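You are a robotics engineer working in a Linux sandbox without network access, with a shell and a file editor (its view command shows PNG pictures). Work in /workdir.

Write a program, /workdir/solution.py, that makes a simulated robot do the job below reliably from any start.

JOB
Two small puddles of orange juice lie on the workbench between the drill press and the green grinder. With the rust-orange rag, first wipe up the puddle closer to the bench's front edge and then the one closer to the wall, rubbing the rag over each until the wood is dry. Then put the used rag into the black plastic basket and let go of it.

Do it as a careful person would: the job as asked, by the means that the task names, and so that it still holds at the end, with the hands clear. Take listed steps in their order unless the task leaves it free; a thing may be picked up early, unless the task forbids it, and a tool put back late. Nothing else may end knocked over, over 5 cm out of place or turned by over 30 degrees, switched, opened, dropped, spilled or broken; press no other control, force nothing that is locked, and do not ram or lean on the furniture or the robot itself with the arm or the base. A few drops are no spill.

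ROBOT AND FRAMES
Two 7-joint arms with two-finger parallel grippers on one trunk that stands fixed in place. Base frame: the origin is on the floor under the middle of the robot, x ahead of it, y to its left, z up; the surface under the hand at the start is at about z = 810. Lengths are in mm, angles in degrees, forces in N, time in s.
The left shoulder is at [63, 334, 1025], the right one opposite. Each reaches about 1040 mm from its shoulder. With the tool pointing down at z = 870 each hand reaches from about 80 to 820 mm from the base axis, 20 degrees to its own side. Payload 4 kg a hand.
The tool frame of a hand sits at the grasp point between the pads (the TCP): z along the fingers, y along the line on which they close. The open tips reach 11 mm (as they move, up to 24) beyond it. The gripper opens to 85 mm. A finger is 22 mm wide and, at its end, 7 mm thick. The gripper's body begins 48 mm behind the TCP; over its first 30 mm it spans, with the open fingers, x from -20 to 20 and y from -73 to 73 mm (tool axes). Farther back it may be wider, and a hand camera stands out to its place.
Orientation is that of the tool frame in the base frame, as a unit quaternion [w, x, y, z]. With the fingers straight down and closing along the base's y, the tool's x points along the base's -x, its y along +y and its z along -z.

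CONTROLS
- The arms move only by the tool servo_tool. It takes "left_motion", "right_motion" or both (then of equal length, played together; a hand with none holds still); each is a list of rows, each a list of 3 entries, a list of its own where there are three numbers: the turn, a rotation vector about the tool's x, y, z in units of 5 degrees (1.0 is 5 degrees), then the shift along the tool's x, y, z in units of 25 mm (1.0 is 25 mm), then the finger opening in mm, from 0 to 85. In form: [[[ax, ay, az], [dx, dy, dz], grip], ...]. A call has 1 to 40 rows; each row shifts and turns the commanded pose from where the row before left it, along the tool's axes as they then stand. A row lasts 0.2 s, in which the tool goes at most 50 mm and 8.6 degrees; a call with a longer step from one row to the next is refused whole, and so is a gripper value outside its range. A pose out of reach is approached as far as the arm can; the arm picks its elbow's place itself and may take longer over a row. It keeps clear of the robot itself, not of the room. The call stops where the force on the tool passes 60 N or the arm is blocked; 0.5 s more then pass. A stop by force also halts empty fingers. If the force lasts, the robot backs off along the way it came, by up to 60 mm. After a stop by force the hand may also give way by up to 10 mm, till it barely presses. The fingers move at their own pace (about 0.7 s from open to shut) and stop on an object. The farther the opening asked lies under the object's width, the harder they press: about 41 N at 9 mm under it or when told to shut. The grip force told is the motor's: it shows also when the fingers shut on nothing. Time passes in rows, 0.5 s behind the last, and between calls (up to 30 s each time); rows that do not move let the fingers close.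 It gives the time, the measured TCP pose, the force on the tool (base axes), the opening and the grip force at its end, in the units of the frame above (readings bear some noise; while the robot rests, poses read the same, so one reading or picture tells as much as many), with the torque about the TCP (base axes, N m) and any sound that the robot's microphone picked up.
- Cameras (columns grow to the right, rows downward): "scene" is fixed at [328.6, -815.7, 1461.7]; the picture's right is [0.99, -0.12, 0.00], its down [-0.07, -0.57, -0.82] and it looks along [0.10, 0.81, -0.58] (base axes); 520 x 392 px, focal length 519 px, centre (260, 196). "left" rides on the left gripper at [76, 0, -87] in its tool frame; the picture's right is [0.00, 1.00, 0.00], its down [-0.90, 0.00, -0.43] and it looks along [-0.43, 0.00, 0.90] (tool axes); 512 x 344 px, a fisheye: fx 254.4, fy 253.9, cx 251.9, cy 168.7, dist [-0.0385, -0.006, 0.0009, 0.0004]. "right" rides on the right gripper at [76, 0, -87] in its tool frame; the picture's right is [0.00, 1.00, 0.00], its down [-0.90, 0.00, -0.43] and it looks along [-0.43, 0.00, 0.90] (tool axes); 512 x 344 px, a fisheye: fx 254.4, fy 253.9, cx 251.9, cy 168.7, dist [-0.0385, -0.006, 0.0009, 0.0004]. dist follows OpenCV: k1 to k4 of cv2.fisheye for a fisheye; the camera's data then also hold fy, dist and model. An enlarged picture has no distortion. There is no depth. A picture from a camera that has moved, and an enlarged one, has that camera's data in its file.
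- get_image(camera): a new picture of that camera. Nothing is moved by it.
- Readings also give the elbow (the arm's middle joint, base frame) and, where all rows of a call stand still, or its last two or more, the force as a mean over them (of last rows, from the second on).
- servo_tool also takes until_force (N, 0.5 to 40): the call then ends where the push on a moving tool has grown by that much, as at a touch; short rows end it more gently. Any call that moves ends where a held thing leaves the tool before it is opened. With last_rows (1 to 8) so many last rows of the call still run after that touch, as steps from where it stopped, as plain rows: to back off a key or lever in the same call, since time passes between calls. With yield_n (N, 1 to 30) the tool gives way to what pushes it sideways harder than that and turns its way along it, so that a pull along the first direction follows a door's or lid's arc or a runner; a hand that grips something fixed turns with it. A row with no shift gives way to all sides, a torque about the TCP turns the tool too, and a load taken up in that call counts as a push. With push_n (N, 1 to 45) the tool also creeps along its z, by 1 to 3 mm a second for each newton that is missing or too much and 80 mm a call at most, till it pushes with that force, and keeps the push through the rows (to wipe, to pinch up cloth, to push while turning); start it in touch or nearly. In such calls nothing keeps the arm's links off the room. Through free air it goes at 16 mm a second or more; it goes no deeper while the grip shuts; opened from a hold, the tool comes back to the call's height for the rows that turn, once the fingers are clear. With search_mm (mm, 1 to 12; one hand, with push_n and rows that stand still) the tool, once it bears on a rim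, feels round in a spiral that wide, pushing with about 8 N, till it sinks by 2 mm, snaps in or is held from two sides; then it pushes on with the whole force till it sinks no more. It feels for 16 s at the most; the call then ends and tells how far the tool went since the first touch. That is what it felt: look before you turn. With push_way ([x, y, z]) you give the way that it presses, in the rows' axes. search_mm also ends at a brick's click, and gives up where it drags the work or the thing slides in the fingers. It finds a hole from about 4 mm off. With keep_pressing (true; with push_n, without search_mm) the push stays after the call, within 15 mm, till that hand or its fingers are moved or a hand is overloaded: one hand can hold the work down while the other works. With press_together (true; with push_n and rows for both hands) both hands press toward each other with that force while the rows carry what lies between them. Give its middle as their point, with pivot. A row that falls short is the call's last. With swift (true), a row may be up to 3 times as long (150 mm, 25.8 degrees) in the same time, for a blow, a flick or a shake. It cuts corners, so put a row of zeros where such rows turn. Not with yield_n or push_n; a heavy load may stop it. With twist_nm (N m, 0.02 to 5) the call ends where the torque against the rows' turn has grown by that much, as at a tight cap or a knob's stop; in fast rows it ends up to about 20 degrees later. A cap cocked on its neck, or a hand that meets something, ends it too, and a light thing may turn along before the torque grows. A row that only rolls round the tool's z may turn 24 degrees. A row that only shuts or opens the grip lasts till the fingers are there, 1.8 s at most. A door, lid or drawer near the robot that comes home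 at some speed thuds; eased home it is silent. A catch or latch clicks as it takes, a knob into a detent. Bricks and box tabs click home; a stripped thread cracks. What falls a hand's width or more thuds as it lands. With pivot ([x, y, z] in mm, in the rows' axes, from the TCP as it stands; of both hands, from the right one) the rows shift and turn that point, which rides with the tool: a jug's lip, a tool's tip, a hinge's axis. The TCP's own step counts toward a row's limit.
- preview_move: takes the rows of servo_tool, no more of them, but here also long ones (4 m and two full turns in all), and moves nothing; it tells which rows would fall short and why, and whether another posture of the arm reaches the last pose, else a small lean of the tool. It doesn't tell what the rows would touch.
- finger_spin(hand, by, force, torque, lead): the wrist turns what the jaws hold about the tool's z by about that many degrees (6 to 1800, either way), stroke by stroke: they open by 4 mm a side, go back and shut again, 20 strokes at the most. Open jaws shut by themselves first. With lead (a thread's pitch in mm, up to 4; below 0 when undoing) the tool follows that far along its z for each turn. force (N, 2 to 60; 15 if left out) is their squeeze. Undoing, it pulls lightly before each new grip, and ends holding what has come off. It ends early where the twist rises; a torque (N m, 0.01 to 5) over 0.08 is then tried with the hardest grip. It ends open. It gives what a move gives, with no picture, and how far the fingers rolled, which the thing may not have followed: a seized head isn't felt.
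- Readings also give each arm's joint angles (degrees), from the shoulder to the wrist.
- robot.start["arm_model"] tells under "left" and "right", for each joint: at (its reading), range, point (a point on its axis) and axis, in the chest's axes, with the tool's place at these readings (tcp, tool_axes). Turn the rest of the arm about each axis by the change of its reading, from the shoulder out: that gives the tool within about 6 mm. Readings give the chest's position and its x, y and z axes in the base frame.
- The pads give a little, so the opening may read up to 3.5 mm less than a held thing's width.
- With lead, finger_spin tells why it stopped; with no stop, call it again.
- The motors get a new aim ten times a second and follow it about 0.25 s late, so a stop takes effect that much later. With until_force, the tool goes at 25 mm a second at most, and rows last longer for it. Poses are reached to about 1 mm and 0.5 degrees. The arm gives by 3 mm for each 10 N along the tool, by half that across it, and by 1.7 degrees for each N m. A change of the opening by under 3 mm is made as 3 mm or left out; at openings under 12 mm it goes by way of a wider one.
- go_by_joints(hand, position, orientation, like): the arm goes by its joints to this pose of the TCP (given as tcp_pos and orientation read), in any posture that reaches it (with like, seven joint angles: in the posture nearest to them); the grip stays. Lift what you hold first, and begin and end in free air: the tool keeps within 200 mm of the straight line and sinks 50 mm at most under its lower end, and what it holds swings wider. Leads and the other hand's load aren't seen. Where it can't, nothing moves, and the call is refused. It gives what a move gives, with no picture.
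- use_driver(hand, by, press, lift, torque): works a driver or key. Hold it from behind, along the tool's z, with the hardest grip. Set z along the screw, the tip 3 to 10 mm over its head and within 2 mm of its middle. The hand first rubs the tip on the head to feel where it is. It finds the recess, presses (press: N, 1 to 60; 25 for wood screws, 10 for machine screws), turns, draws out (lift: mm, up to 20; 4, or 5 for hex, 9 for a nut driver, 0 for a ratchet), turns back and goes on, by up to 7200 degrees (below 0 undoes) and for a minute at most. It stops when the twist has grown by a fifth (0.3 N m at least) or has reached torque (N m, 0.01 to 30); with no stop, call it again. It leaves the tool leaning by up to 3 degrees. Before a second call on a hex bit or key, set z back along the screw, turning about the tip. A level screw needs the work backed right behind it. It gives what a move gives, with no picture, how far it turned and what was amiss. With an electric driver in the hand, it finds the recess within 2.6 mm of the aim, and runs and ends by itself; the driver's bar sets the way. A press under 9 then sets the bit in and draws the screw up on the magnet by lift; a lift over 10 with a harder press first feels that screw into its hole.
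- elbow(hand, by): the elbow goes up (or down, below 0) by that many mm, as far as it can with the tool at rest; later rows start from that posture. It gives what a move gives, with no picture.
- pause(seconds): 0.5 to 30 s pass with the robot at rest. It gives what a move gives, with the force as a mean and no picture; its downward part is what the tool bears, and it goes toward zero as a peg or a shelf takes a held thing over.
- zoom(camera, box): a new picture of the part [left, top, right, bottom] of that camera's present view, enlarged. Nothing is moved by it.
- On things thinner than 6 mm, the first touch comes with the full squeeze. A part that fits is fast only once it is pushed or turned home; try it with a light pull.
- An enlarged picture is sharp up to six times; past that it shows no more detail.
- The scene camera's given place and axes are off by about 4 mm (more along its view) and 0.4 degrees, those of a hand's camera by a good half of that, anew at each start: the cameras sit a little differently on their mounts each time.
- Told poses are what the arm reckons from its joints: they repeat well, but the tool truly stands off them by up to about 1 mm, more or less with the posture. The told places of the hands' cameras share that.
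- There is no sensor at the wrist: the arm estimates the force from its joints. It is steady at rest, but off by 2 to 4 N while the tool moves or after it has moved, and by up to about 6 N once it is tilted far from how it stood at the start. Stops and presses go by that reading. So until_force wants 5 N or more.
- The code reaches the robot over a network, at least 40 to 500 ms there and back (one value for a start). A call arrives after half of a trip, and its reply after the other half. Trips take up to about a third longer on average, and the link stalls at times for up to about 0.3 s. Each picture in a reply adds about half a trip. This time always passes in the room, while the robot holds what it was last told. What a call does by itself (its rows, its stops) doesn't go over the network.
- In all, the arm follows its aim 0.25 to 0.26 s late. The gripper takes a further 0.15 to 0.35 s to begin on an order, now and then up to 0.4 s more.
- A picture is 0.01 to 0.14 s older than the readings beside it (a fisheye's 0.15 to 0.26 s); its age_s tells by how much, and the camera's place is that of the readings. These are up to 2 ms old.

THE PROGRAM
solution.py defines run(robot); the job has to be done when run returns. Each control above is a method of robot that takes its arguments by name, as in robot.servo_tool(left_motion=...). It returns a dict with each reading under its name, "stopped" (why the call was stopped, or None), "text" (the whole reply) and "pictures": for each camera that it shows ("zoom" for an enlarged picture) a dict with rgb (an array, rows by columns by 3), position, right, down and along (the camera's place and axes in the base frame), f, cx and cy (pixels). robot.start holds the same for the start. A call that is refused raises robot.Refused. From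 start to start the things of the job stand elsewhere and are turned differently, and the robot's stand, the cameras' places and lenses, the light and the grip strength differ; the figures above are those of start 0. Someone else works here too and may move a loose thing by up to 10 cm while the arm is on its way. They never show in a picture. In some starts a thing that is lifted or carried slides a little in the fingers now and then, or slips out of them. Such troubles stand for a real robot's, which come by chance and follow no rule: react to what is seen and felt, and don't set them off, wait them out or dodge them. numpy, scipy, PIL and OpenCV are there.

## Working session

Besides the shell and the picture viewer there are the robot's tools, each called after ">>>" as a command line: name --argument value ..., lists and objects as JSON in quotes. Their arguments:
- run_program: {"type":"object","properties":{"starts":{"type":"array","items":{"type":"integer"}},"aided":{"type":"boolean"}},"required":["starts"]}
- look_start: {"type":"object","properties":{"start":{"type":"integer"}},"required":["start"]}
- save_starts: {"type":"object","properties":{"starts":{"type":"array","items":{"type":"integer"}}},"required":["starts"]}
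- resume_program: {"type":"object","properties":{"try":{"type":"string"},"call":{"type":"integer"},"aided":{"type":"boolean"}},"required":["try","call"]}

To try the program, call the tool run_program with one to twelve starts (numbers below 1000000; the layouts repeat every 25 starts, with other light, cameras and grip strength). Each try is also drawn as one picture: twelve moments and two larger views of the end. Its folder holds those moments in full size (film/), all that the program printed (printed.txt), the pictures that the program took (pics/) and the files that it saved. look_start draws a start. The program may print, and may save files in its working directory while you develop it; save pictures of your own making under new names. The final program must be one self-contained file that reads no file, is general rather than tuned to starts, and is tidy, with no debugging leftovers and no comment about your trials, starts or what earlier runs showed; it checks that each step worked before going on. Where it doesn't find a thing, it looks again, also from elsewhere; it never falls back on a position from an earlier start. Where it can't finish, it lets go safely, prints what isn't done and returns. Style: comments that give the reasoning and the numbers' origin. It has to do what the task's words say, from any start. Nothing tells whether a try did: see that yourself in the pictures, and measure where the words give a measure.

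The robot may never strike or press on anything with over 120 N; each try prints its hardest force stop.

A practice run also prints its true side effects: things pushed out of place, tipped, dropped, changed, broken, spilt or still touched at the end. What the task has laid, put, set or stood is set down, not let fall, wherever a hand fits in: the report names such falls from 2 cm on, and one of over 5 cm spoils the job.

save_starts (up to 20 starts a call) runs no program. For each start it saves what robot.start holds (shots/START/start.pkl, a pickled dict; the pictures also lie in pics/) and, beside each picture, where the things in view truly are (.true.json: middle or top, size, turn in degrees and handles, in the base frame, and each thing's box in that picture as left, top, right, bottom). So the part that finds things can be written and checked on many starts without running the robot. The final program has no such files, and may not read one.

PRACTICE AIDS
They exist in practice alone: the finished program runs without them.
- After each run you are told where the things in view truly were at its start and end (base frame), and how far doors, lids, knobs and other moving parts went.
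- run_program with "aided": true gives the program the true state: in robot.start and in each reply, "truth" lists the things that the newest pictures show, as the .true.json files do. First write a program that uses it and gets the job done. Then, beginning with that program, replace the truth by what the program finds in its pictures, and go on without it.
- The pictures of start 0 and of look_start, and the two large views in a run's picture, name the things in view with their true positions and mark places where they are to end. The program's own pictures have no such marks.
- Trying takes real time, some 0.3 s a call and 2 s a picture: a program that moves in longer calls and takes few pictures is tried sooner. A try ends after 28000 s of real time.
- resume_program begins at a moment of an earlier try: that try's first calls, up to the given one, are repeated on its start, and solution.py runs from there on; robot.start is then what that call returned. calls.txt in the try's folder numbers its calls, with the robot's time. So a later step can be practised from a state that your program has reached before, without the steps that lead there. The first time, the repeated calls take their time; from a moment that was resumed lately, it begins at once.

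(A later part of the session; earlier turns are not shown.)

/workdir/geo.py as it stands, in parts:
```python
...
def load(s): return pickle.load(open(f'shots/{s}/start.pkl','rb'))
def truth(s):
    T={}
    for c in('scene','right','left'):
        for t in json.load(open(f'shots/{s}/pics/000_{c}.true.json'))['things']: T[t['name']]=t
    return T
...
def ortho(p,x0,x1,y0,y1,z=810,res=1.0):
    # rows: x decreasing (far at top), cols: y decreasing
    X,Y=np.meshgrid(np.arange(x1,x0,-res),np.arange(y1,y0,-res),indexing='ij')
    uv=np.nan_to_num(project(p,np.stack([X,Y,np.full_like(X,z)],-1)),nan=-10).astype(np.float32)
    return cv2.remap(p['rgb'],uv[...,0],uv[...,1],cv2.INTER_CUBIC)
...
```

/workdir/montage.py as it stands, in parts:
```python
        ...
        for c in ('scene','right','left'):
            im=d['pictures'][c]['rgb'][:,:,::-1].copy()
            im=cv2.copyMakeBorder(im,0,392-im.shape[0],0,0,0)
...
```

View /workdir/view/o.png

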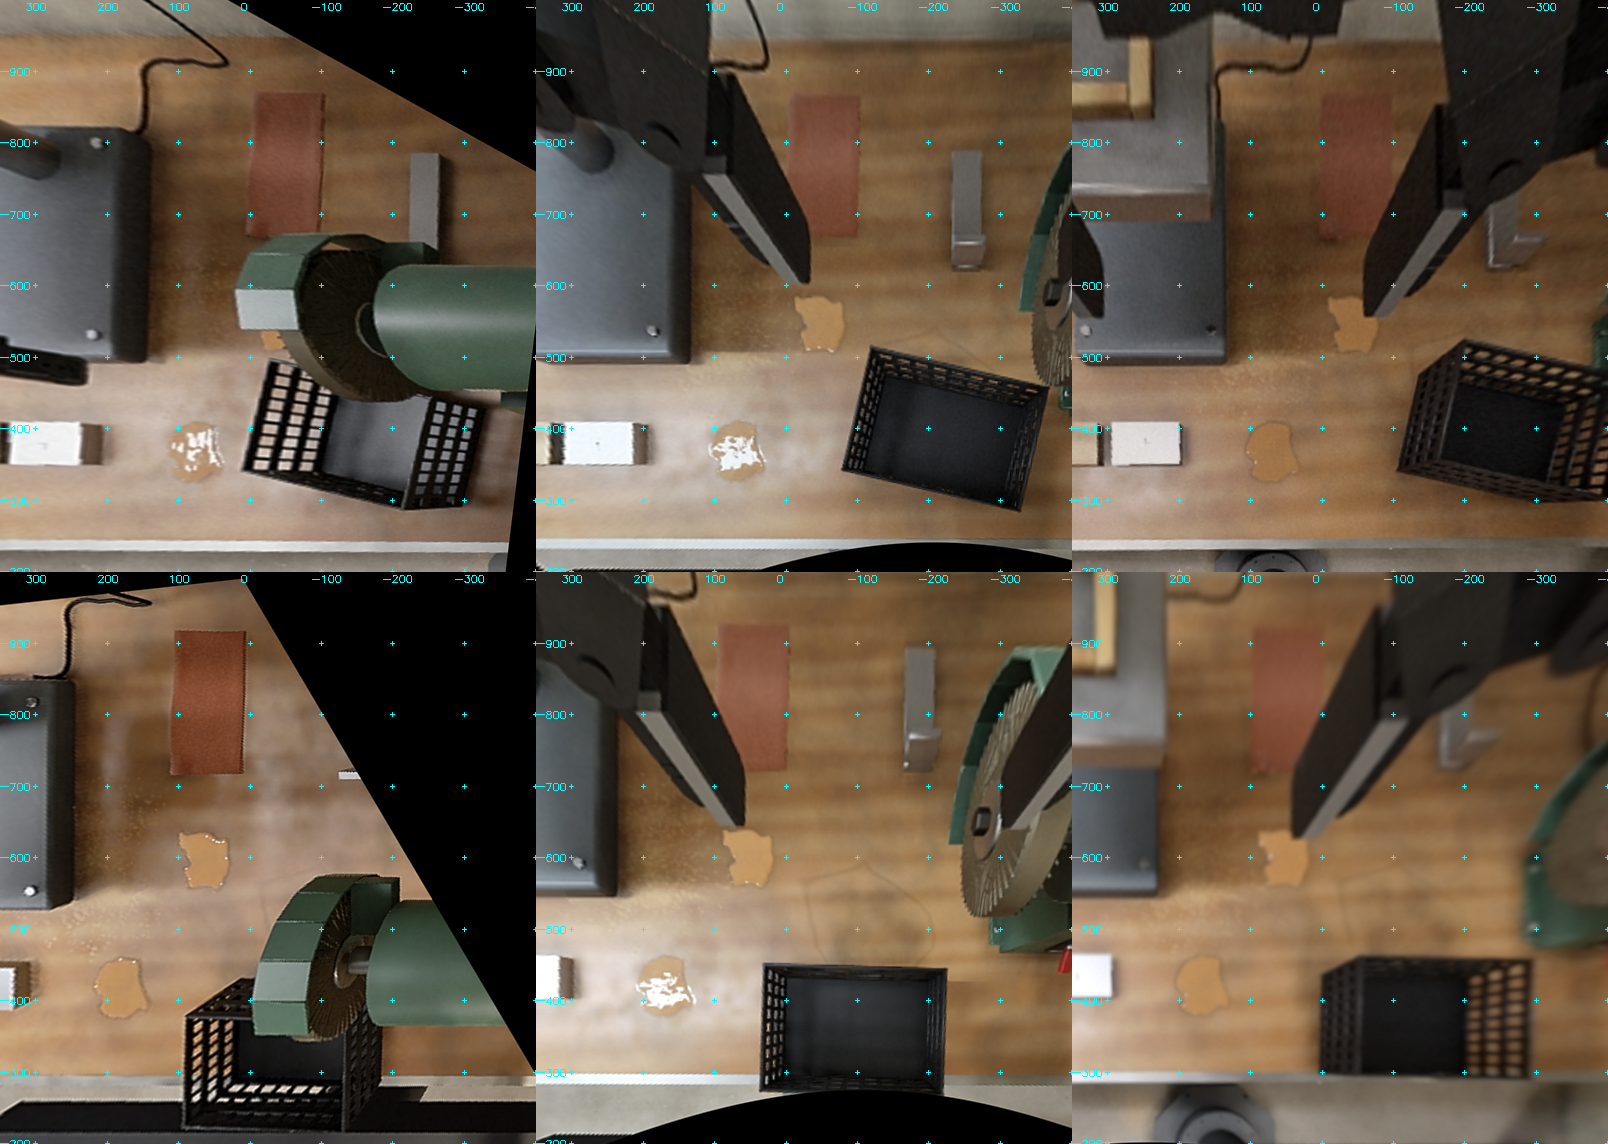

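View /workdir/view/m2.png

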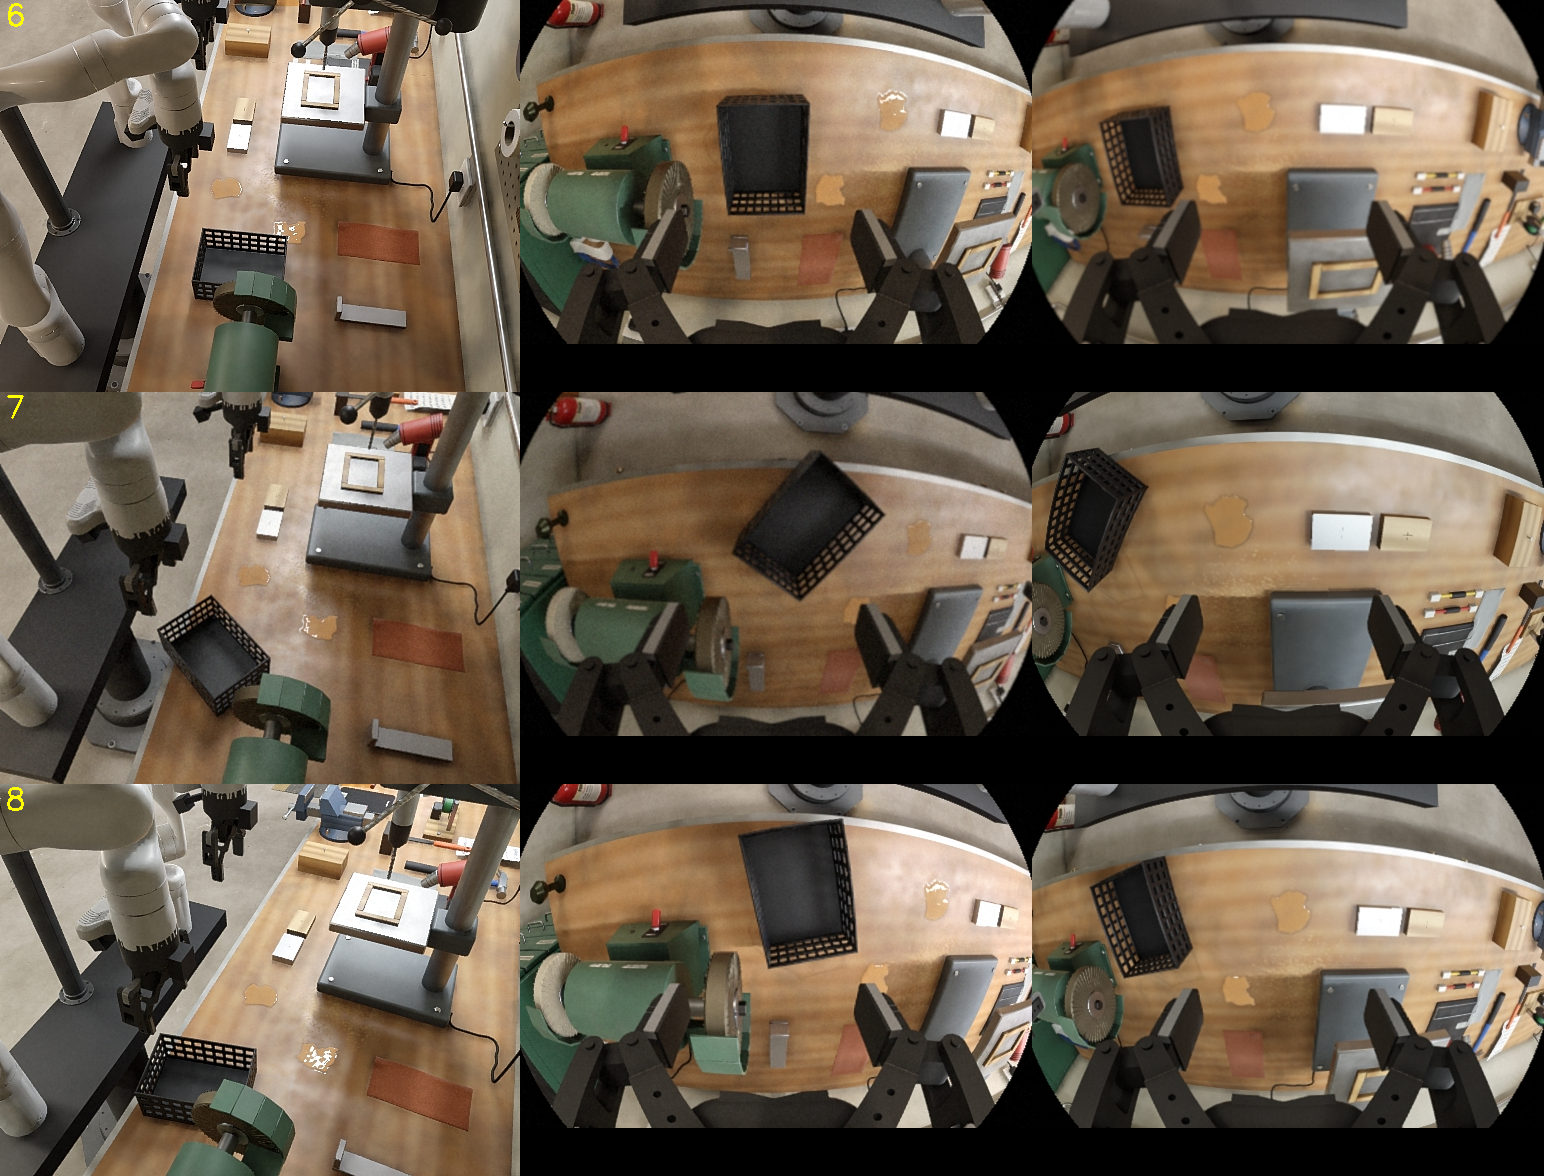

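>>> save_starts --starts '[13,14,15,16,17,18,19,20,21,22,23,24]'

```text
shots/13: start.pkl, pics/000_scene.true.json, pics/000_right.true.json, pics/000_left.true.json
shots/14: start.pkl, pics/000_scene.true.json, pics/000_right.true.json, pics/000_left.true.json
shots/15: start.pkl, pics/000_scene.true.json, pics/000_right.true.json, pics/000_left.true.json
shots/16: start.pkl, pics/000_scene.true.json, pics/000_right.true.json, pics/000_left.true.json
shots/17: start.pkl, pics/000_scene.true.json, pics/000_right.true.json, pics/000_left.true.json
shots/18: start.pkl, pics/000_scene.true.json, pics/000_right.true.json, pics/000_left.true.json
shots/19: start.pkl, pics/000_scene.true.json, pics/000_right.true.json, pics/000_left.true.json
shots/20: start.pkl, pics/000_scene.true.json, pics/000_right.true.json, pics/000_left.true.json
shots/21: start.pkl, pics/000_scene.true.json, pics/000_right.true.json, pics/000_left.true.json
shots/22: start.pkl, pics/000_scene.true.json, pics/000_right.true.json, pics/000_left.true.json
shots/23: start.pkl, pics/000_scene.true.json, pics/000_right.true.json, pics/000_left.true.json
shots/24: start.pkl, pics/000_scene.true.json, pics/000_right.true.json, pics/000_left.true.json
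```

```bash
cd /workdir; python3 - <<'E'
from geo import *
ims=[]
for s in range(25):
    d=load(s); T=truth(s)
    r=np.array(T['shop rag']['centre']); off=r-[770,-52,811]; b=T['plastic basket']
    print(s,'off',off,'basket rel',np.array(b['centre'])-off,b['yaw'],'L',d['left_tcp_pos'],'R',d['right_tcp_pos'],d['right_joint angles'],T['shop rag']['corners'][0]-off)
    bx=(200+off[0],950+off[0],-400+off[1],250+off[1])
    im=np.maximum(ortho(d['pictures']['left'],*bx,res=2.5),0)
    cv2.putText(im,str(s),(5,20),0,.7,(255,255,0),2)
    ims.append(im)
ims+= [ims[0]*0]*3
cv2.imwrite('view/o.png',np.vstack([np.hstack(ims[i*7:i*7+7]) for i in range(4)])[:,:,::-1])
E
```

```text
0 off [0. 0. 0.] basket rel [ 388. -218.  855.] -103.0 L [359.4, 113.2, 1145.6] R [411.3, -205.9, 1118.8] [-30.1, 18.4, -68.5, 82.9, 17.1, 90.1, 142.6] [870.  -2. 811.]
1 off [ 50. 100.   0.] basket rel [ 314. -196.  855.] -91.0 L [389.8, 243.3, 1191.7] R [446.2, -111.0, 1124.9] [14.7, 19.4, -22.3, 70.0, 7.1, 91.8, 144.1] [870.  -2. 811.]
2 off [100.  50.   0.] basket rel [ 319. -121.  855.] 1.0 L [337.5, 165.1, 1174.9] R [418.5, -191.2, 1091.3] [-16.6, 15.2, -49.5, 86.0, 11.7, 84.0, 147.2] [870.  -2. 811.]
3 off [100.   0.   0.] basket rel [ 327. -208.  855.] 126.0 L [426.8, 171.1, 1143.6] R [395.2, -235.4, 1165.2] [-41.6, 17.7, -79.9, 78.1, 17.7, 98.2, 144.9] [870.  -2. 811.]
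4 off [  0. 100.   0.] basket rel [ 383. -228.  855.] -93.0 L [425.1, 175.2, 1132.3] R [437.5, -141.9, 1120.9] [4.3, 17.6, -31.9, 74.6, 9.2, 90.4, 145.0] [870.  -2. 811.]
5 off [50.  0.  0.] basket rel [ 302. -287.  855.] 83.0 L [367.3, 80.8, 1150.4] R [381.3, -257.9, 1149.0] [-52.6, 21.6, -93.6, 84.0, 21.9, 96.9, 141.4] [870.  -2. 811.]
6 off [ 0. 50.  0.] basket rel [ 448. -185.  855.] -179.0 L [333.3, 174.6, 1216.0] R [354.5, -126.8, 1181.9] [32.8, 6.5, -1.9, 74.6, 0.2, 98.9, 145.3] [870.  -2. 811.]
7 off [100.   0.   0.] basket rel [ 337. -183.  855.] 141.0 L [432.8, 155.3, 1091.1] R [392.7, -239.8, 1162.3] [-41.4, 13.9, -73.2, 79.2, 13.4, 96.5, 150.2] [870.  -2. 811.]
8 off [50. 50.  0.] basket rel [ 359. -221.  855.] 11.0 L [361.1, 105.3, 1178.6] R [405.5, -216.2, 1144.6] [-32.1, 16.1, -68.0, 79.7, 15.0, 94.0, 146.0] [870.  -2. 811.]
9 off [50. 50.  0.] basket rel [ 320. -328.  855.] -73.0 L [424.5, 173.9, 1127.0] R [405.0, -218.2, 1144.0] [-27.1, 12.7, -57.4, 80.2, 10.7, 92.8, 150.8] [870.  -2. 811.]
10 off [50.  0.  0.] basket rel [ 364. -164.  855.] -71.0 L [346.3, 147.6, 1221.1] R [388.0, -246.4, 1165.9] [-47.2, 21.1, -89.6, 79.4, 21.4, 99.7, 141.4] [870.  -2. 811.]
11 off [50. 50.  0.] basket rel [ 294. -291.  855.] 91.0 L [344.2, 152.3, 1194.6] R [427.8, -169.1, 1110.8] [-3.0, 15.2, -36.1, 79.9, 9.1, 87.8, 147.8] [870.  -2. 811.]
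12 off [50.  0.  0.] basket rel [ 351. -112.  855.] -108.0 L [363.2, 98.6, 1152.4] R [405.8, -216.3, 1159.0] [-27.2, 13.6, -59.5, 77.0, 11.7, 95.8, 149.7] [870.  -2. 811.]
13 off [50. 50.  0.] basket rel [ 319. -250.  855.] -96.0 L [348.3, 144.0, 1183.8] R [403.3, -219.9, 1123.9] [-34.7, 16.2, -69.5, 84.0, 15.2, 90.2, 146.0] [870.  -2. 811.]
14 off [100. 100.   0.] basket rel [ 315. -113.  855.] -102.0 L [339.6, 160.8, 1209.6] R [430.7, -160.2, 1134.9] [-1.3, 16.1, -36.3, 74.4, 9.4, 92.5, 146.5] [870.  -2. 811.]
15 off [50. 50.  0.] basket rel [ 337. -288.  855.] 6.0 L [364.4, 93.7, 1159.9] R [412.3, -203.5, 1163.6] [-17.3, 13.2, -49.0, 74.5, 10.0, 96.7, 150.1] [870.  -2. 811.]
16 off [50.  0.  0.] basket rel [ 358. -204.  855.] -128.0 L [438.9, 136.9, 1091.2] R [396.9, -232.8, 1128.8] [-43.2, 22.3, -86.0, 84.6, 22.3, 93.5, 138.9] [870.  -2. 811.]
17 off [50. 50.  0.] basket rel [ 352. -162.  855.] 146.0 L [430.7, 160.6, 1111.9] R [405.5, -216.6, 1133.3] [-33.0, 16.4, -68.7, 81.8, 15.3, 92.0, 145.7] [870.  -2. 811.]
18 off [  0. 100.   0.] basket rel [ 338. -367.  855.] 63.0 L [435.7, 146.7, 1119.2] R [411.1, -205.7, 1117.6] [-33.3, 23.0, -78.3, 83.1, 22.5, 91.8, 136.7] [870.  -2. 811.]
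19 off [50.  0.  0.] basket rel [ 353. -182.  855.] -131.0 L [357.4, 118.5, 1220.6] R [323.3, -191.9, 1187.6] [32.1, -1.8, 4.5, 82.3, 0.1, 99.5, 152.4] [870.  -2. 811.]
20 off [50. 50.  0.] basket rel [ 350. -223.  855.] 157.0 L [414.0, 200.8, 1090.9] R [355.8, -123.0, 1190.8] [30.5, 7.3, -5.2, 72.1, 0.7, 100.7, 144.4] [870.  -2. 811.]
21 off [50. 50.  0.] basket rel [ 330. -278.  855.] 14.0 L [429.2, 167.7, 1128.7] R [428.5, -166.6, 1091.0] [-14.7, 20.0, -55.1, 82.7, 16.3, 85.7, 140.0] [870.  -2. 811.]
22 off [ 50. 100.   0.] basket rel [ 322. -114.  855.] 99.0 L [324.4, 189.9, 1189.1] R [354.8, -124.7, 1155.3] [34.5, 6.2, -0.2, 79.8, 0.0, 94.0, 145.4] [870.  -2. 811.]
23 off [0. 0. 0.] basket rel [ 342. -145.  855.] 149.0 L [352.1, 132.1, 1221.0] R [343.9, -152.0, 1193.0] [31.0, 3.6, -0.9, 75.8, 0.0, 100.6, 148.0] [870.  -2. 811.]
24 off [0. 0. 0.] basket rel [ 382. -137.  855.] -79.0 L [347.2, 145.3, 1220.8] R [404.6, -218.7, 1133.7] [-33.5, 16.1, -68.8, 82.0, 15.0, 91.9, 146.1] [870.  -2. 811.]
```

View /workdir/view/o.png

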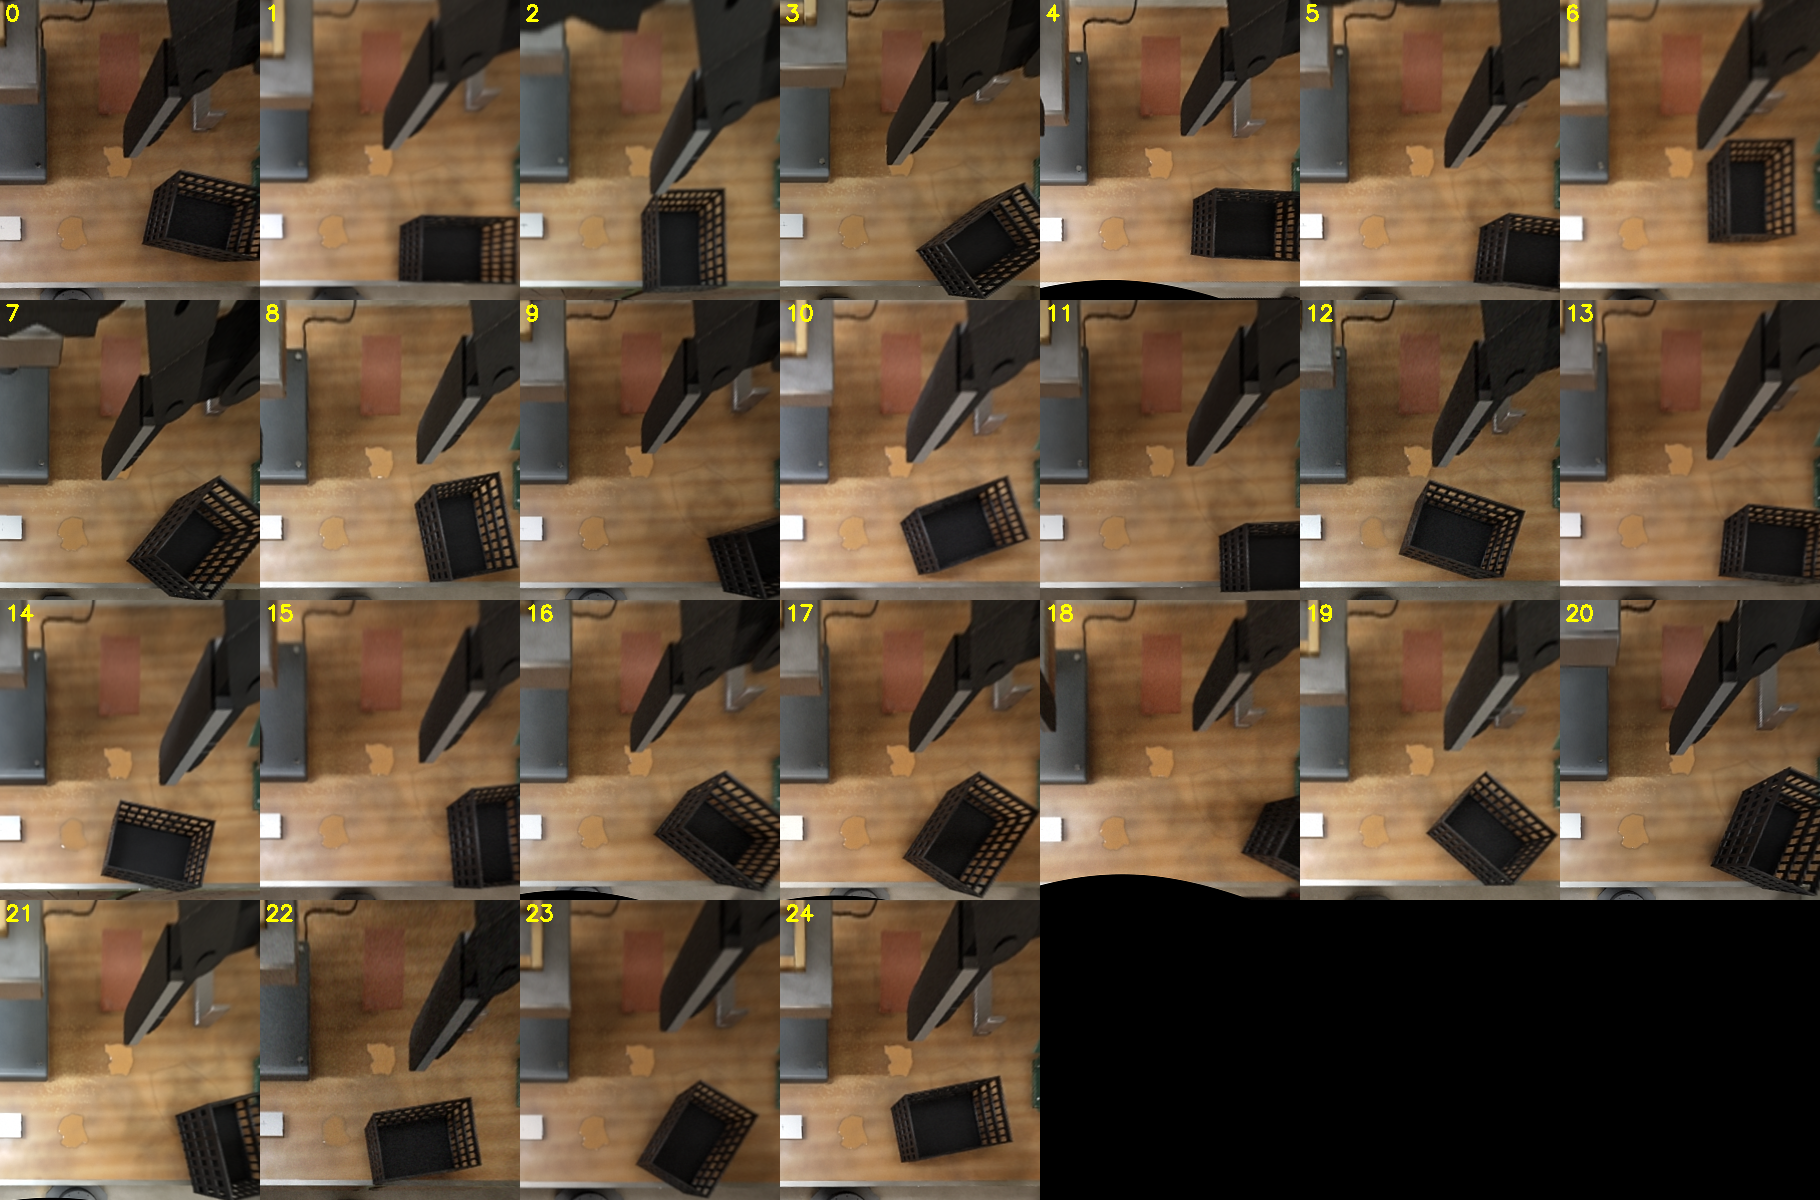

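```bash
cd /workdir; cat > lib.py <<'E'
import numpy as np, cv2, time
from scipy.spatial.transform import Rotation as Rot

def tool_frame(yaw, lean=0.0, toward=0.0):
    """yaw: base direction of the tool's x (camera side). lean: fingers lean toward azimuth `toward`."""
    down = Rot.from_euler('z', yaw, degrees=True) * Rot.from_euler('x', 180, degrees=True)
    a = np.radians(toward)
    return Rot.from_rotvec(np.radians(lean) * np.array([np.sin(a), -np.cos(a), 0])) * down

class Arm:
    def __init__(s, robot, side, state):
        s.robot, s.side, s.state = robot, side, state
        s.grip = min(85, state['last'][side + '_gripper_width'])
    @property
    def last(s): return s.state['last']
    @property
    def pos(s): return np.array(s.last[s.side + '_tcp_pos'], float)
    @property
    def rot(s): return Rot.from_quat(np.roll(s.last[s.side + '_orientation'], -1))
    @property
    def force(s): return np.array(s.last[s.side + '_wrist_force'], float)
    @property
    def width(s): return s.last[s.side + '_gripper_width']
    def rows(s, points, rot=None, step=40, turn=8, grip=None):
        p, r = s.pos, s.rot
        out = []
        g = s.grip if grip is None else grip
        for q in points:
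            q = np.array(q, float)
            w = (r.inv() * rot).as_rotvec() if rot is not None else np.zeros(3)
            n = int(max(1, np.ceil(np.linalg.norm(q - p) / step), np.ceil(np.degrees(np.linalg.norm(w)) / turn)))
            d = (q - p) / n
            for i in range(n):
                out.append([list(np.degrees(w / n) / 5), list(r.inv().apply(d) / 25), g])
                r = r * Rot.from_rotvec(w / n)
            p = q
        return out
    def play(s, rows, **kw):
        for i in range(0, len(rows), 40):
            s.state['last'] = s.robot.servo_tool(**{s.side + '_motion': rows[i:i + 40]}, **kw)
            if s.last['stopped']: break
        s.grip = rows[-1][2]
        s.log()
        return s.last
    def log(s):
        L = s.last
        print(f"t={L['clock']} {s.side} p={s.pos} z={np.round(s.rot.apply([0,0,1]),2)} F={s.force} w={s.width} gf={L[s.side+'_gripper_force']} j={L[s.side+'_joint angles']} stop={L['stopped']}")
    def go(s, p, rot=None, step=40, grip=None, **kw):
        return s.play(s.rows([p], rot, step, grip=grip), **kw)
    def still(s, n, grip, **kw):
        return s.play([[[0,0,0],[0,0,0],grip]]*n, **kw)

def project(p,P):
    d=np.asarray(P,float)-p['position']
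    x,y,z=d@p['right'],d@p['down'],d@p['along']
    if p.get('model')=='fisheye':
        r=np.hypot(x,y)+1e-9; th=np.arctan2(r,z); k=p['dist']; t2=th*th
        s=th*(1+t2*(k[0]+t2*(k[1]+t2*(k[2]+t2*k[3]))))/r
        return np.stack([p['cx']+p['f']*s*x,p['cy']+p.get('fy',p['f'])*s*y],-1)
    z=np.where(z>1,z,np.nan)
    return np.stack([p['cx']+p['f']*x/z,p['cy']+p.get('fy',p['f'])*y/z],-1)

def zoom_at(robot, state, cam, P, half):
    pic = state['last'].get('pictures', {}).get(cam) or robot.get_image(camera=cam)['pictures'][cam]
    P = np.array(P, float)
    c = project(pic, P); d = np.linalg.norm(P - pic['position']); h = half / d * pic['f']
    H, W = pic['rgb'].shape[:2]
    box = [int(max(0, c[0]-h*1.3)), int(max(0, c[1]-h)), int(min(W, c[0]+h*1.3)), int(min(H, c[1]+h))]
    try:
        return robot.zoom(camera=cam, box=box)['pictures']['zoom']
    except robot.Refused as e:
        print('zoom refused', e, box)
E
cat > e1.py <<'E'
def run(robot):
    st = {'last': robot.start}
    R, L = Arm(robot, 'right', st), Arm(robot, 'left', st)
    T = {t['name']: t for t in robot.start['truth']}
    off = np.array(T['shop rag']['centre']) - [770, -52, 811]
    p1, p2 = off + [368, 70, 810], off + [548, -47, 810]
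    r = robot.zoom(camera='left', box=[140, 60, 280, 220]); print(r['text'], {k: v for k, v in r['pictures']['zoom'].items() if k != 'rgb'}, r['pictures']['zoom']['rgb'].shape, r.keys())
    zoom_at(robot, st, 'left', p1, 70); zoom_at(robot, st, 'right', p1, 70); zoom_at(robot, st, 'scene', p1, 70)
    zoom_at(robot, st, 'left', p2, 70); zoom_at(robot, st, 'right', p2, 70); zoom_at(robot, st, 'scene', p2, 70)
    r = R.go(off + [520, -90, 1100], tool_frame(180)); print(r['text'], r.keys(), r['pictures'].keys())
    rag = off + [760, -52, 830]
    for yaw in (180, 200):
      for lean in (0, 15, 25, 35):
        rows = R.rows([rag + [0, 0, 100], rag], tool_frame(yaw, lean, yaw - 180), step=1000, turn=180)
        print(yaw, lean, robot.preview_move(right_motion=rows)['text'])
    t=time.time()
    R.go(off + [560, -70, 1080], tool_frame(0, 20, 0)); print(time.time()-t)
    R.go(off + [700, -52, 1000], tool_frame(0, 30, 0))
    zoom_at(robot, st, 'right', rag, 130)
    zoom_at(robot, st, 'scene', R.pos+[-40,0,70], 150)
E
cat lib.py e1.py > solution.py
```

```text
(no output)
```

>>> run_program --starts '[22]' --aided true

```text
start 22: the program ran to its end; ended at 8 s after 22 calls; force stops 0; side effects: none; picture: runs/003_start22/film.png
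truly, at the start (base frame, mm): shop rag middle [820.0, 48.0, 811.0], its own corners [[921.0, -1.0, 811.0], [919.0, -1.0, 813.0], [721.0, 4.0, 812.0], [721.0, 1.0, 811.0]], 52% lying open; plastic basket middle [372.0, -14.0, 855.0], turned 99.0 degrees; drill press guard middle [506.0, 330.0, 1300.0], turned to 85.0 degrees (shut 0.0, open 85.0); wire wheel middle [540.0, -225.0, 970.0], turned to 0.0 degrees (shut 0.0, open 360.0); drill press chuck middle [640.0, 330.0, 1207.0], turned to 0.0 degrees (shut 0.0, open 360.0); drill press switch middle [570.0, 355.0, 1373.0], turned to -0.0 degrees (shut 0.0, open 50.0); drill press quill middle [640.0, 330.0, 1307.0], slid to -0.0 (shut 0.0, open 70.0); bench grinder switch middle [450.0, -360.0, 853.0], turned to -0.0 degrees (shut 0.0, open 50.0); drill press feed lever middle [690.0, 226.0, 1370.0], turned to -0.0 degrees (shut 0.0, open 120.0); aluminium spacer middle [430.0, 340.0, 820.0], turned -90.0 degrees
truly, at the end (base frame, mm): shop rag middle [820.0, 48.0, 811.0], its own corners [[921.0, -1.0, 811.0], [919.0, -1.0, 813.0], [721.0, 4.0, 812.0], [721.0, 1.0, 811.0]], 52% lying open; plastic basket middle [372.0, -14.0, 855.0], turned 99.0 degrees; drill press guard middle [506.0, 330.0, 1300.0], turned to 85.0 degrees (shut 0.0, open 85.0); wire wheel middle [540.0, -225.0, 970.0], turned to 0.0 degrees (shut 0.0, open 360.0); drill press chuck middle [640.0, 330.0, 1207.0], turned to 0.0 degrees (shut 0.0, open 360.0); drill press switch middle [570.0, 355.0, 1373.0], turned to -0.0 degrees (shut 0.0, open 50.0); angle bracket middle [742.0, -150.0, 835.0], turned -90.0 degrees; drill press quill middle [640.0, 330.0, 1307.0], slid to -0.0 (shut 0.0, open 70.0); drill press feed lever middle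 [690.0, 226.0, 1370.0], turned to -0.0 degrees (shut 0.0, open 120.0); aluminium spacer middle [430.0, 340.0, 820.0], turned -90.0 degrees; drill press plug middle [977.0, 130.0, 980.0], turned -90.0 degrees
truly, parts that move: drill press guard turns from 0 (shut) to 85 (open) degrees: 85 at the start, 85 to 85 on the way, 85 at the end; wire wheel turns from 0 (shut) to 360 (open) degrees: 0 at the start, 0 to 0 on the way, 0 at the end; drill press chuck turns from 0 (shut) to 360 (open) degrees: 0 at the start, 0 to 0 on the way, 0 at the end; drill press switch turns from 0 (shut) to 50 (open) degrees: -0 at the start, -0 to -0 on the way, -0 at the end; drill press quill slides from 0 (shut) to 70 (open) mm: -0 at the start, -0 to -0 on the way, -0 at the end; bench grinder switch turns from 0 (shut) to 50 (open) degrees: -0 at the start, -0 to -0 on the way, -0 at the end; drill press feed lever turns from 0 (shut) to 120 (open) degrees: -0 at the start, -0 to -0 on the way, -0 at the end
gles: [23.1, -1.3, -4.4, 81.6, -0.1, 99.7, 152.5]
left_elbow: [53.1, 339.0, 1444.8]
right_tcp_pos: [569.6, 9.1, 1100.4]
right_orientation: [0.0, 0.0, 1.0, 0.0]
right_wrist_force: [-0.4, 0.6, -0.3]
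right_ft_torque: [-0.1, -0.21, -0.03]
right_gripper_width: 85.2
right_gripper_force: 0.0
right_joint angles: [33.5, 49.0, -0.3, 20.6, 0.2, 110.4, 146.5]
right_elbow: [328.0, -159.0, 1301.2]
right joints allow a turn about the tool's z of: [330.0, -30.0]
chest position: [-0.1, 0.0, 1024.8]
chest axes: [[1.0, 0.0, 0.0001], [0.0, 1.0, 0.0], [-0.0001, 0.0, 1.0]] dict_keys(['stopped', 'text', 'clock', 'left_tcp_pos', 'left_orientation', 'left_wrist_force', 'left_ft_torque', 'left_gripper_width', 'left_gripper_force', 'left_joint angles', 'left_elbow', 'right_tcp_pos', 'right_orientation', 'right_wrist_force', 'right_ft_torque', 'right_gripper_width', 'right_gripper_force', 'right_joint angles', 'right_elbow', "right joints allow a turn about the tool's z of", 'chest position', 'chest axes', 'truth', 'pictures']) dict_keys([])
180 0 right hand would fall short: row 1, 2 (row 1: joint 4, 6 at its end (1 is at the shoulder); short by 263.0 mm and 0.0 degrees; no clear posture reaches the last pose from here)
180 15 right hand would fall short: row 1, 2 (row 1: joint 4 at its end (1 is at the shoulder); short by 217.0 mm and 11.0 degrees; no clear posture reaches the last pose from here; it does with the tool turned by [21.0, -21.0, 5.0] degrees about the base axes)
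180 25 right hand would fall short: row 1 (row 1: joint 4 at its end (1 is at the shoulder); short by 51.0 mm and 4.0 degrees; another posture of the arm reaches the last pose)
180 35 every row is in reach
200 0 right hand would fall short: row 1, 2 (row 1: joint 4, 6 at its end (1 is at the shoulder); short by 263.0 mm and 18.0 degrees; no clear posture reaches the last pose from here)
200 15 right hand would fall short: row 1, 2 (row 1: joint 4 at its end (1 is at the shoulder); short by 187.0 mm and 15.0 degrees; no clear posture reaches the last pose from here; it does with the tool turned by [27.0, -13.0, 5.0] degrees about the base axes)
200 25 every row is in reach
200 35 every row is in reach
t=5.7 right p=[ 575.5   12.6 1095.7] z=[ 0.03 -0.09 -1.  ] F=[-1.4  1.8 -0.2] w=85.2 gf=0.1 j=[34.4, 55.3, -19.3, 9.6, 23.0, 117.2, 175.6] stop=None
3.3297910690307617
t=7.3 right p=[ 578.4   12.7 1091.7] z=[ 0.04 -0.1  -0.99] F=[0.  0.6 0.9] w=85.2 gf=0.0 j=[32.7, 57.1, -51.6, 10.6, 53.8, 117.8, 176.0] stop=None
```

```bash
cd /workdir; ls runs/003_start22 runs/003_start22/pics runs/003_start22/film; cat runs/003_start22/calls.txt | cut -c1-200; head -c 3000 runs/003_start22/printed.txt
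cat > mont.py <<'E'
import sys,cv2,numpy as np
out,cols,w=sys.argv[1],int(sys.argv[2]),int(sys.argv[3])
ims=[]
for f in sys.argv[4:]:
    im=cv2.imread(f); h=int(w*0.77); s=min(w/im.shape[1],h/im.shape[0])
    im=cv2.resize(im,None,fx=s,fy=s,interpolation=cv2.INTER_AREA if s<1 else cv2.INTER_CUBIC)[:h,:w]
    im=cv2.copyMakeBorder(im,0,h-im.shape[0],0,w-im.shape[1],0)
    cv2.putText(im,f.split('/')[-1][:-4],(3,14),0,.5,(0,255,255),1); ims.append(im)
while len(ims)%cols: ims.append(ims[0]*0)
cv2.imwrite(out,np.vstack([np.hstack(ims[i:i+cols]) for i in range(0,len(ims),cols)]))
E
python3 mont.py view/a.png 3 500 runs/003_start22/pics/*zoom*.png
```

```text
runs/003_start22:
calls.txt
film
film.png
pics
printed.txt
solution.py

runs/003_start22/film:
00_0s.png
01_0s.png
02_6s.png
03_6s.png
04_6s.png
05_6s.png
06_8s.png
07_8s.png
08_8s.png
09_8s.png
10_8s.png
11_8s.png

runs/003_start22/pics:
000_left.json
000_left.png
000_right.json
000_right.png
000_scene.json
000_scene.png
001_zoom.json
001_zoom.png
002_zoom.json
002_zoom.png
003_zoom.json
003_zoom.png
004_zoom.json
004_zoom.png
005_zoom.json
005_zoom.png
006_zoom.json
006_zoom.png
007_zoom.json
007_zoom.png
020_right.json
020_right.png
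021_zoom.json
021_zoom.png
022_scene.json
022_scene.png
023_zoom.json
023_zoom.png
1 0.1 s zoom
2 0.2 s zoom
3 0.3 s zoom
4 0.4 s zoom
5 0.5 s zoom
6 0.7 s zoom
7 0.8 s zoom
8 2.9 s servo_tool
9 3.0 s preview_move
10 3.0 s preview_move
11 3.1 s preview_move
12 3.2 s preview_move
13 3.3 s preview_move
14 3.3 s preview_move
15 3.4 s preview_move
16 3.5 s preview_move
17 5.7 s servo_tool
18 7.3 s servo_tool
19 7.4 s get_image
20 7.5 s zoom
21 7.7 s get_image
22 7.8 s zoom
2.78 times; it has an f, cx and cy of its own {'position': array([ 248.8,  190. , 1276.9]), 'right': array([ 1.e-04,  1.e+00, -7.e-04]), 'down': array([9.026e-01, 2.000e-04, 4.305e-01]), 'along': array([ 4.305e-01, -6.000e-04, -9.026e-01]), 'f': 707.4, 'cx': 396.0, 'cy': 354.8, 'age_s': 0.173} (512, 512, 3) dict_keys(['stopped', 'text', '2.78 times; it has an f, cx and cy of its own', 'truth', 'pictures'])
t=2.9 right p=[ 569.6    9.1 1100.4] z=[ 0.  0. -1.] F=[-0.4  0.6 -0.3] w=85.2 gf=0.0 j=[33.5, 49.0, -0.3, 20.6, 0.2, 110.4, 146.5] stop=None
clock: 2.9
left_tcp_pos: [324.2, 189.9, 1189.2]
left_orientation: [0.001, 0.0, 1.0, 0.0]
left_wrist_force: [-0.5, 0.2, -0.2]
left_ft_torque: [0.05, 0.0, -0.02]
left_gripper_width: 85.2
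left_gripper_force: 0.0
left_joint angles: [23.1, -1.3, -4.4, 81.6, -0.1, 99.7, 152.5]
left_elbow: [53.1, 339.0, 1444.8]
right_tcp_pos: [569.6, 9.1, 1100.4]
right_orientation: [0.0, 0.0, 1.0, 0.0]
right_wrist_force: [-0.4, 0.6, -0.3]
right_ft_torque: [-0.1, -0.21, -0.03]
right_gripper_width: 85.2
right_gripper_force: 0.0
right_joint angles: [33.5, 49.0, -0.3, 20.6, 0.2, 110.4, 146.5]
right_elbow: [328.0, -159.0, 1301.2]
right joints allow a turn about the tool's z of: [330.0, -30.0]
chest position: [-0.1, 0.0, 1024.8]
chest axes: [[1.0, 0.0, 0.0001], [0.0, 1.0, 0.0], [-0.0001, 0.0, 1.0]] dict_keys(['stopped', 'text', 'clock', 'left_tcp_pos', 'left_orientation', 'left_wrist_force', 'left_ft_torque', 'left_gripper_width', 'left_gripper_force', 'left_joint angles', 'left_elbow', 'right_tcp_pos', 'right_orientation', 'right_wrist_force', 'right_ft_torque', 'right_gripper_width', 'right_gripper_force', 'right_joint angles', 'right_elbow', "right joints allow a turn about the tool's z of", 'chest position', 'chest axes', 'truth', 'pictures']) dict_keys([])
180 0 right hand would fall short: row 1, 2 (row 1: joint 4, 6 at its end (1 is at the shoulder); short by 263.0 mm and 0.0 degrees; no clear posture reaches the last pose from here)
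180 15 right hand would fall short: row 1, 2 (row 1: joint 4 at its end (1 is at the shoulder); short by 217.0 mm and 11.0 degrees; no clear posture reaches the last pose from here; it does with the tool turned by [21.0, -21.0, 5.0] degrees about the base axes)
180 25 right hand would fall short: row 1 (row 1: joint 4 at its end (1 is at the shoulder); short by 51.0 mm and 4.0 degrees; another posture of the arm reaches the last pose)
180 35 every row is in reach
200 0 right hand would fall short: row 1, 2 (row 1: joint 4, 6 at its end (1 is at the shoulder); short by 263.0 mm and 18.0 degrees; no clear posture reaches the last pose from here)
200 15 right hand would fall short: row 1, 2 (row 1: joint 4 at its end (1 is at the shoulder); short by 187.0 mm and 15.0 degrees; no clear posture reaches the last pose from here; it does with the tool turned by [27.0, -13.0, 5.0] degrees about the base axes)
200 25 every row is in reach
200 35 every row is in reach
t=5.7 right p=[ 575.5   12.6 1095.7] z=[ 
```

View /workdir/view/a.png

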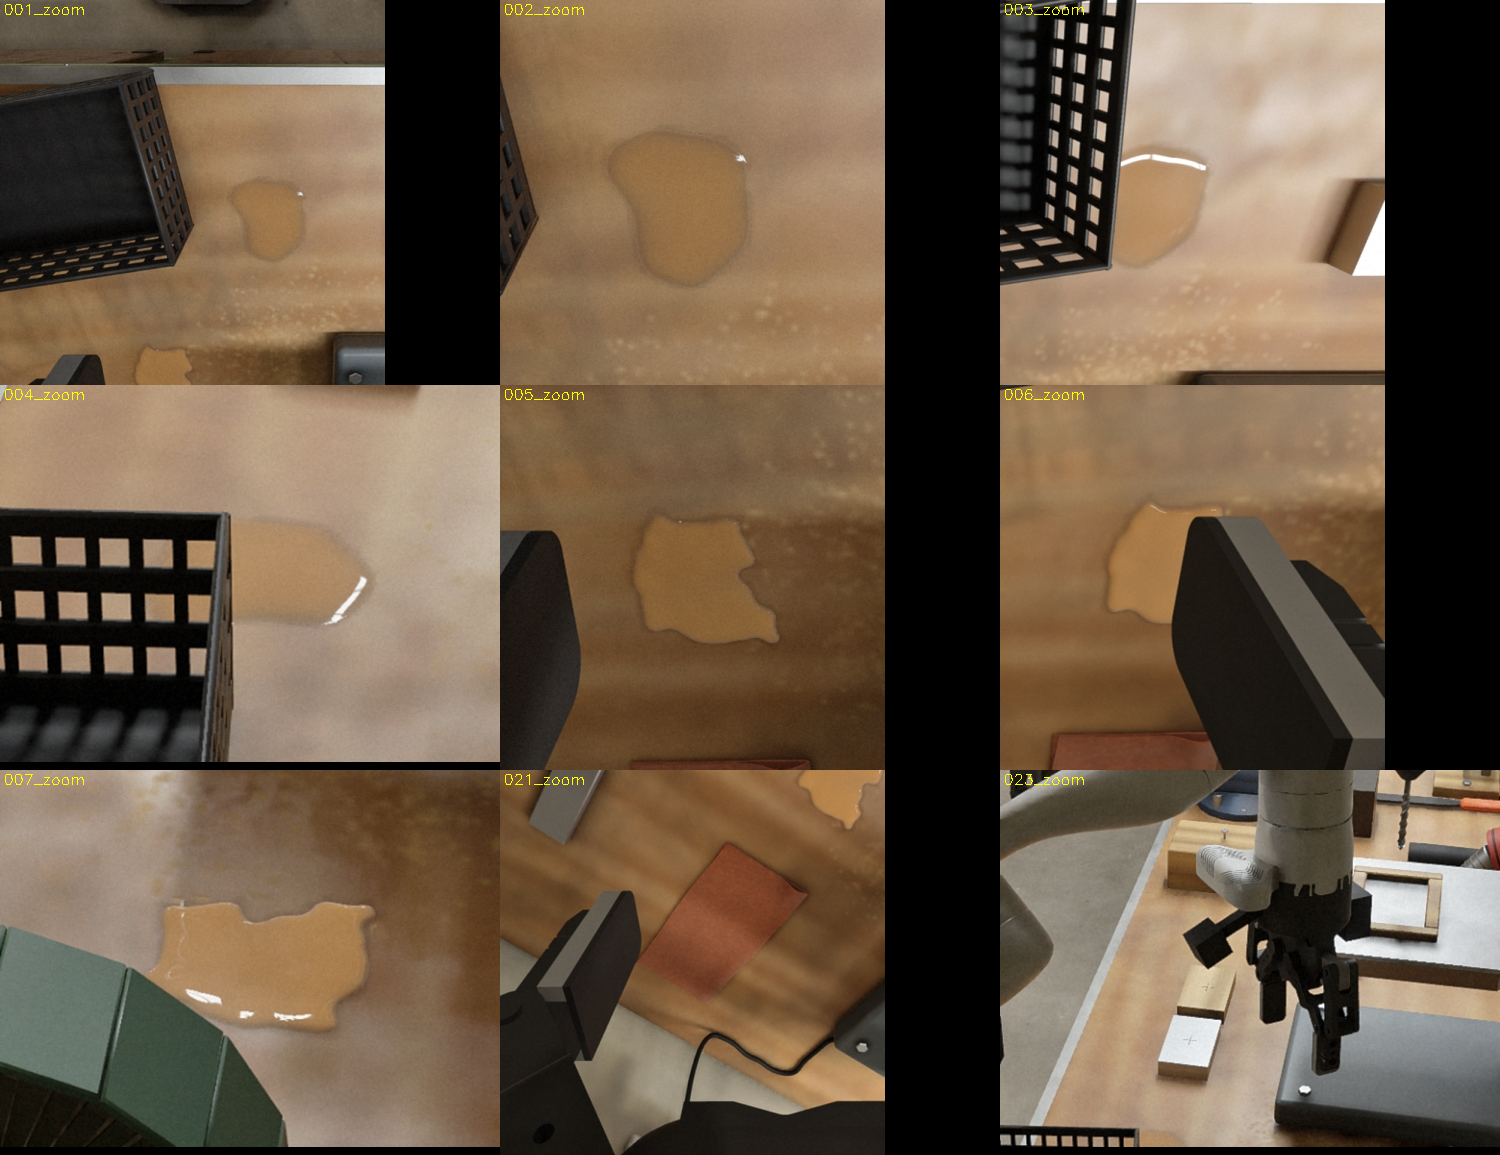

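```bash
cd /workdir; cat > e2.py <<'E'
def run(robot):
    st = {'last': robot.start}
    R, L = Arm(robot, 'right', st), Arm(robot, 'left', st)
    T = {t['name']: t for t in robot.start['truth']}
    off = np.array(T['shop rag']['centre']) - [770, -52, 811]
    p1, p2 = off + [368, 70, 810], off + [548, -47, 810]
    rag = off + [755, -52, 810]
    az = 20; lean = 30
    rot = tool_frame(180 + az, lean, az)
    tip = rot.apply([11, 0, 18])
    t=time.time()
    R.go(off + [560, -90, 1050], rot, grip=65)
    R.go(rag - tip + [0, 0, 30], rot)
    zoom_at(robot, st, 'scene', rag, 130)
    R.go(rag - tip + [0, 0, -10], rot, step=4, until_force=6)
    R.still(3, 65)
    zoom_at(robot, st, 'scene', rag, 130)
    print(time.time()-t)
    rows = [[[0,0,0],[0,0,0],65]]*3+[[[0,0,0],[0,0,0],g] for g in np.linspace(60,0,12)]+[[[0,0,0],[0,0,0],0]]*3
    r=R.play(rows, push_n=8, push_way=list(rot.inv().apply([0,0,-1]))); print(r['text'])
    print(time.time()-t)
    zoom_at(robot, st, 'scene', rag, 130)
    robot.get_image(camera='right')
    R.go(R.pos + [-20, -5, 60], step=15)
    zoom_at(robot, st, 'scene', rag, 130)
    r=R.go(R.pos + [-100, -30, 130], step=25)
    zoom_at(robot, st, 'scene', R.pos-[0,0,50], 130)
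    zoom_at(robot, st, 'left', R.pos-[0,0,50], 130)
    r=robot.get_image(camera='right')
    print([t for t in r['truth'] if t['name']=='shop rag'])
    print(time.time()-t)
E
cat lib.py e2.py > solution.py
```

```text
(no output)
```

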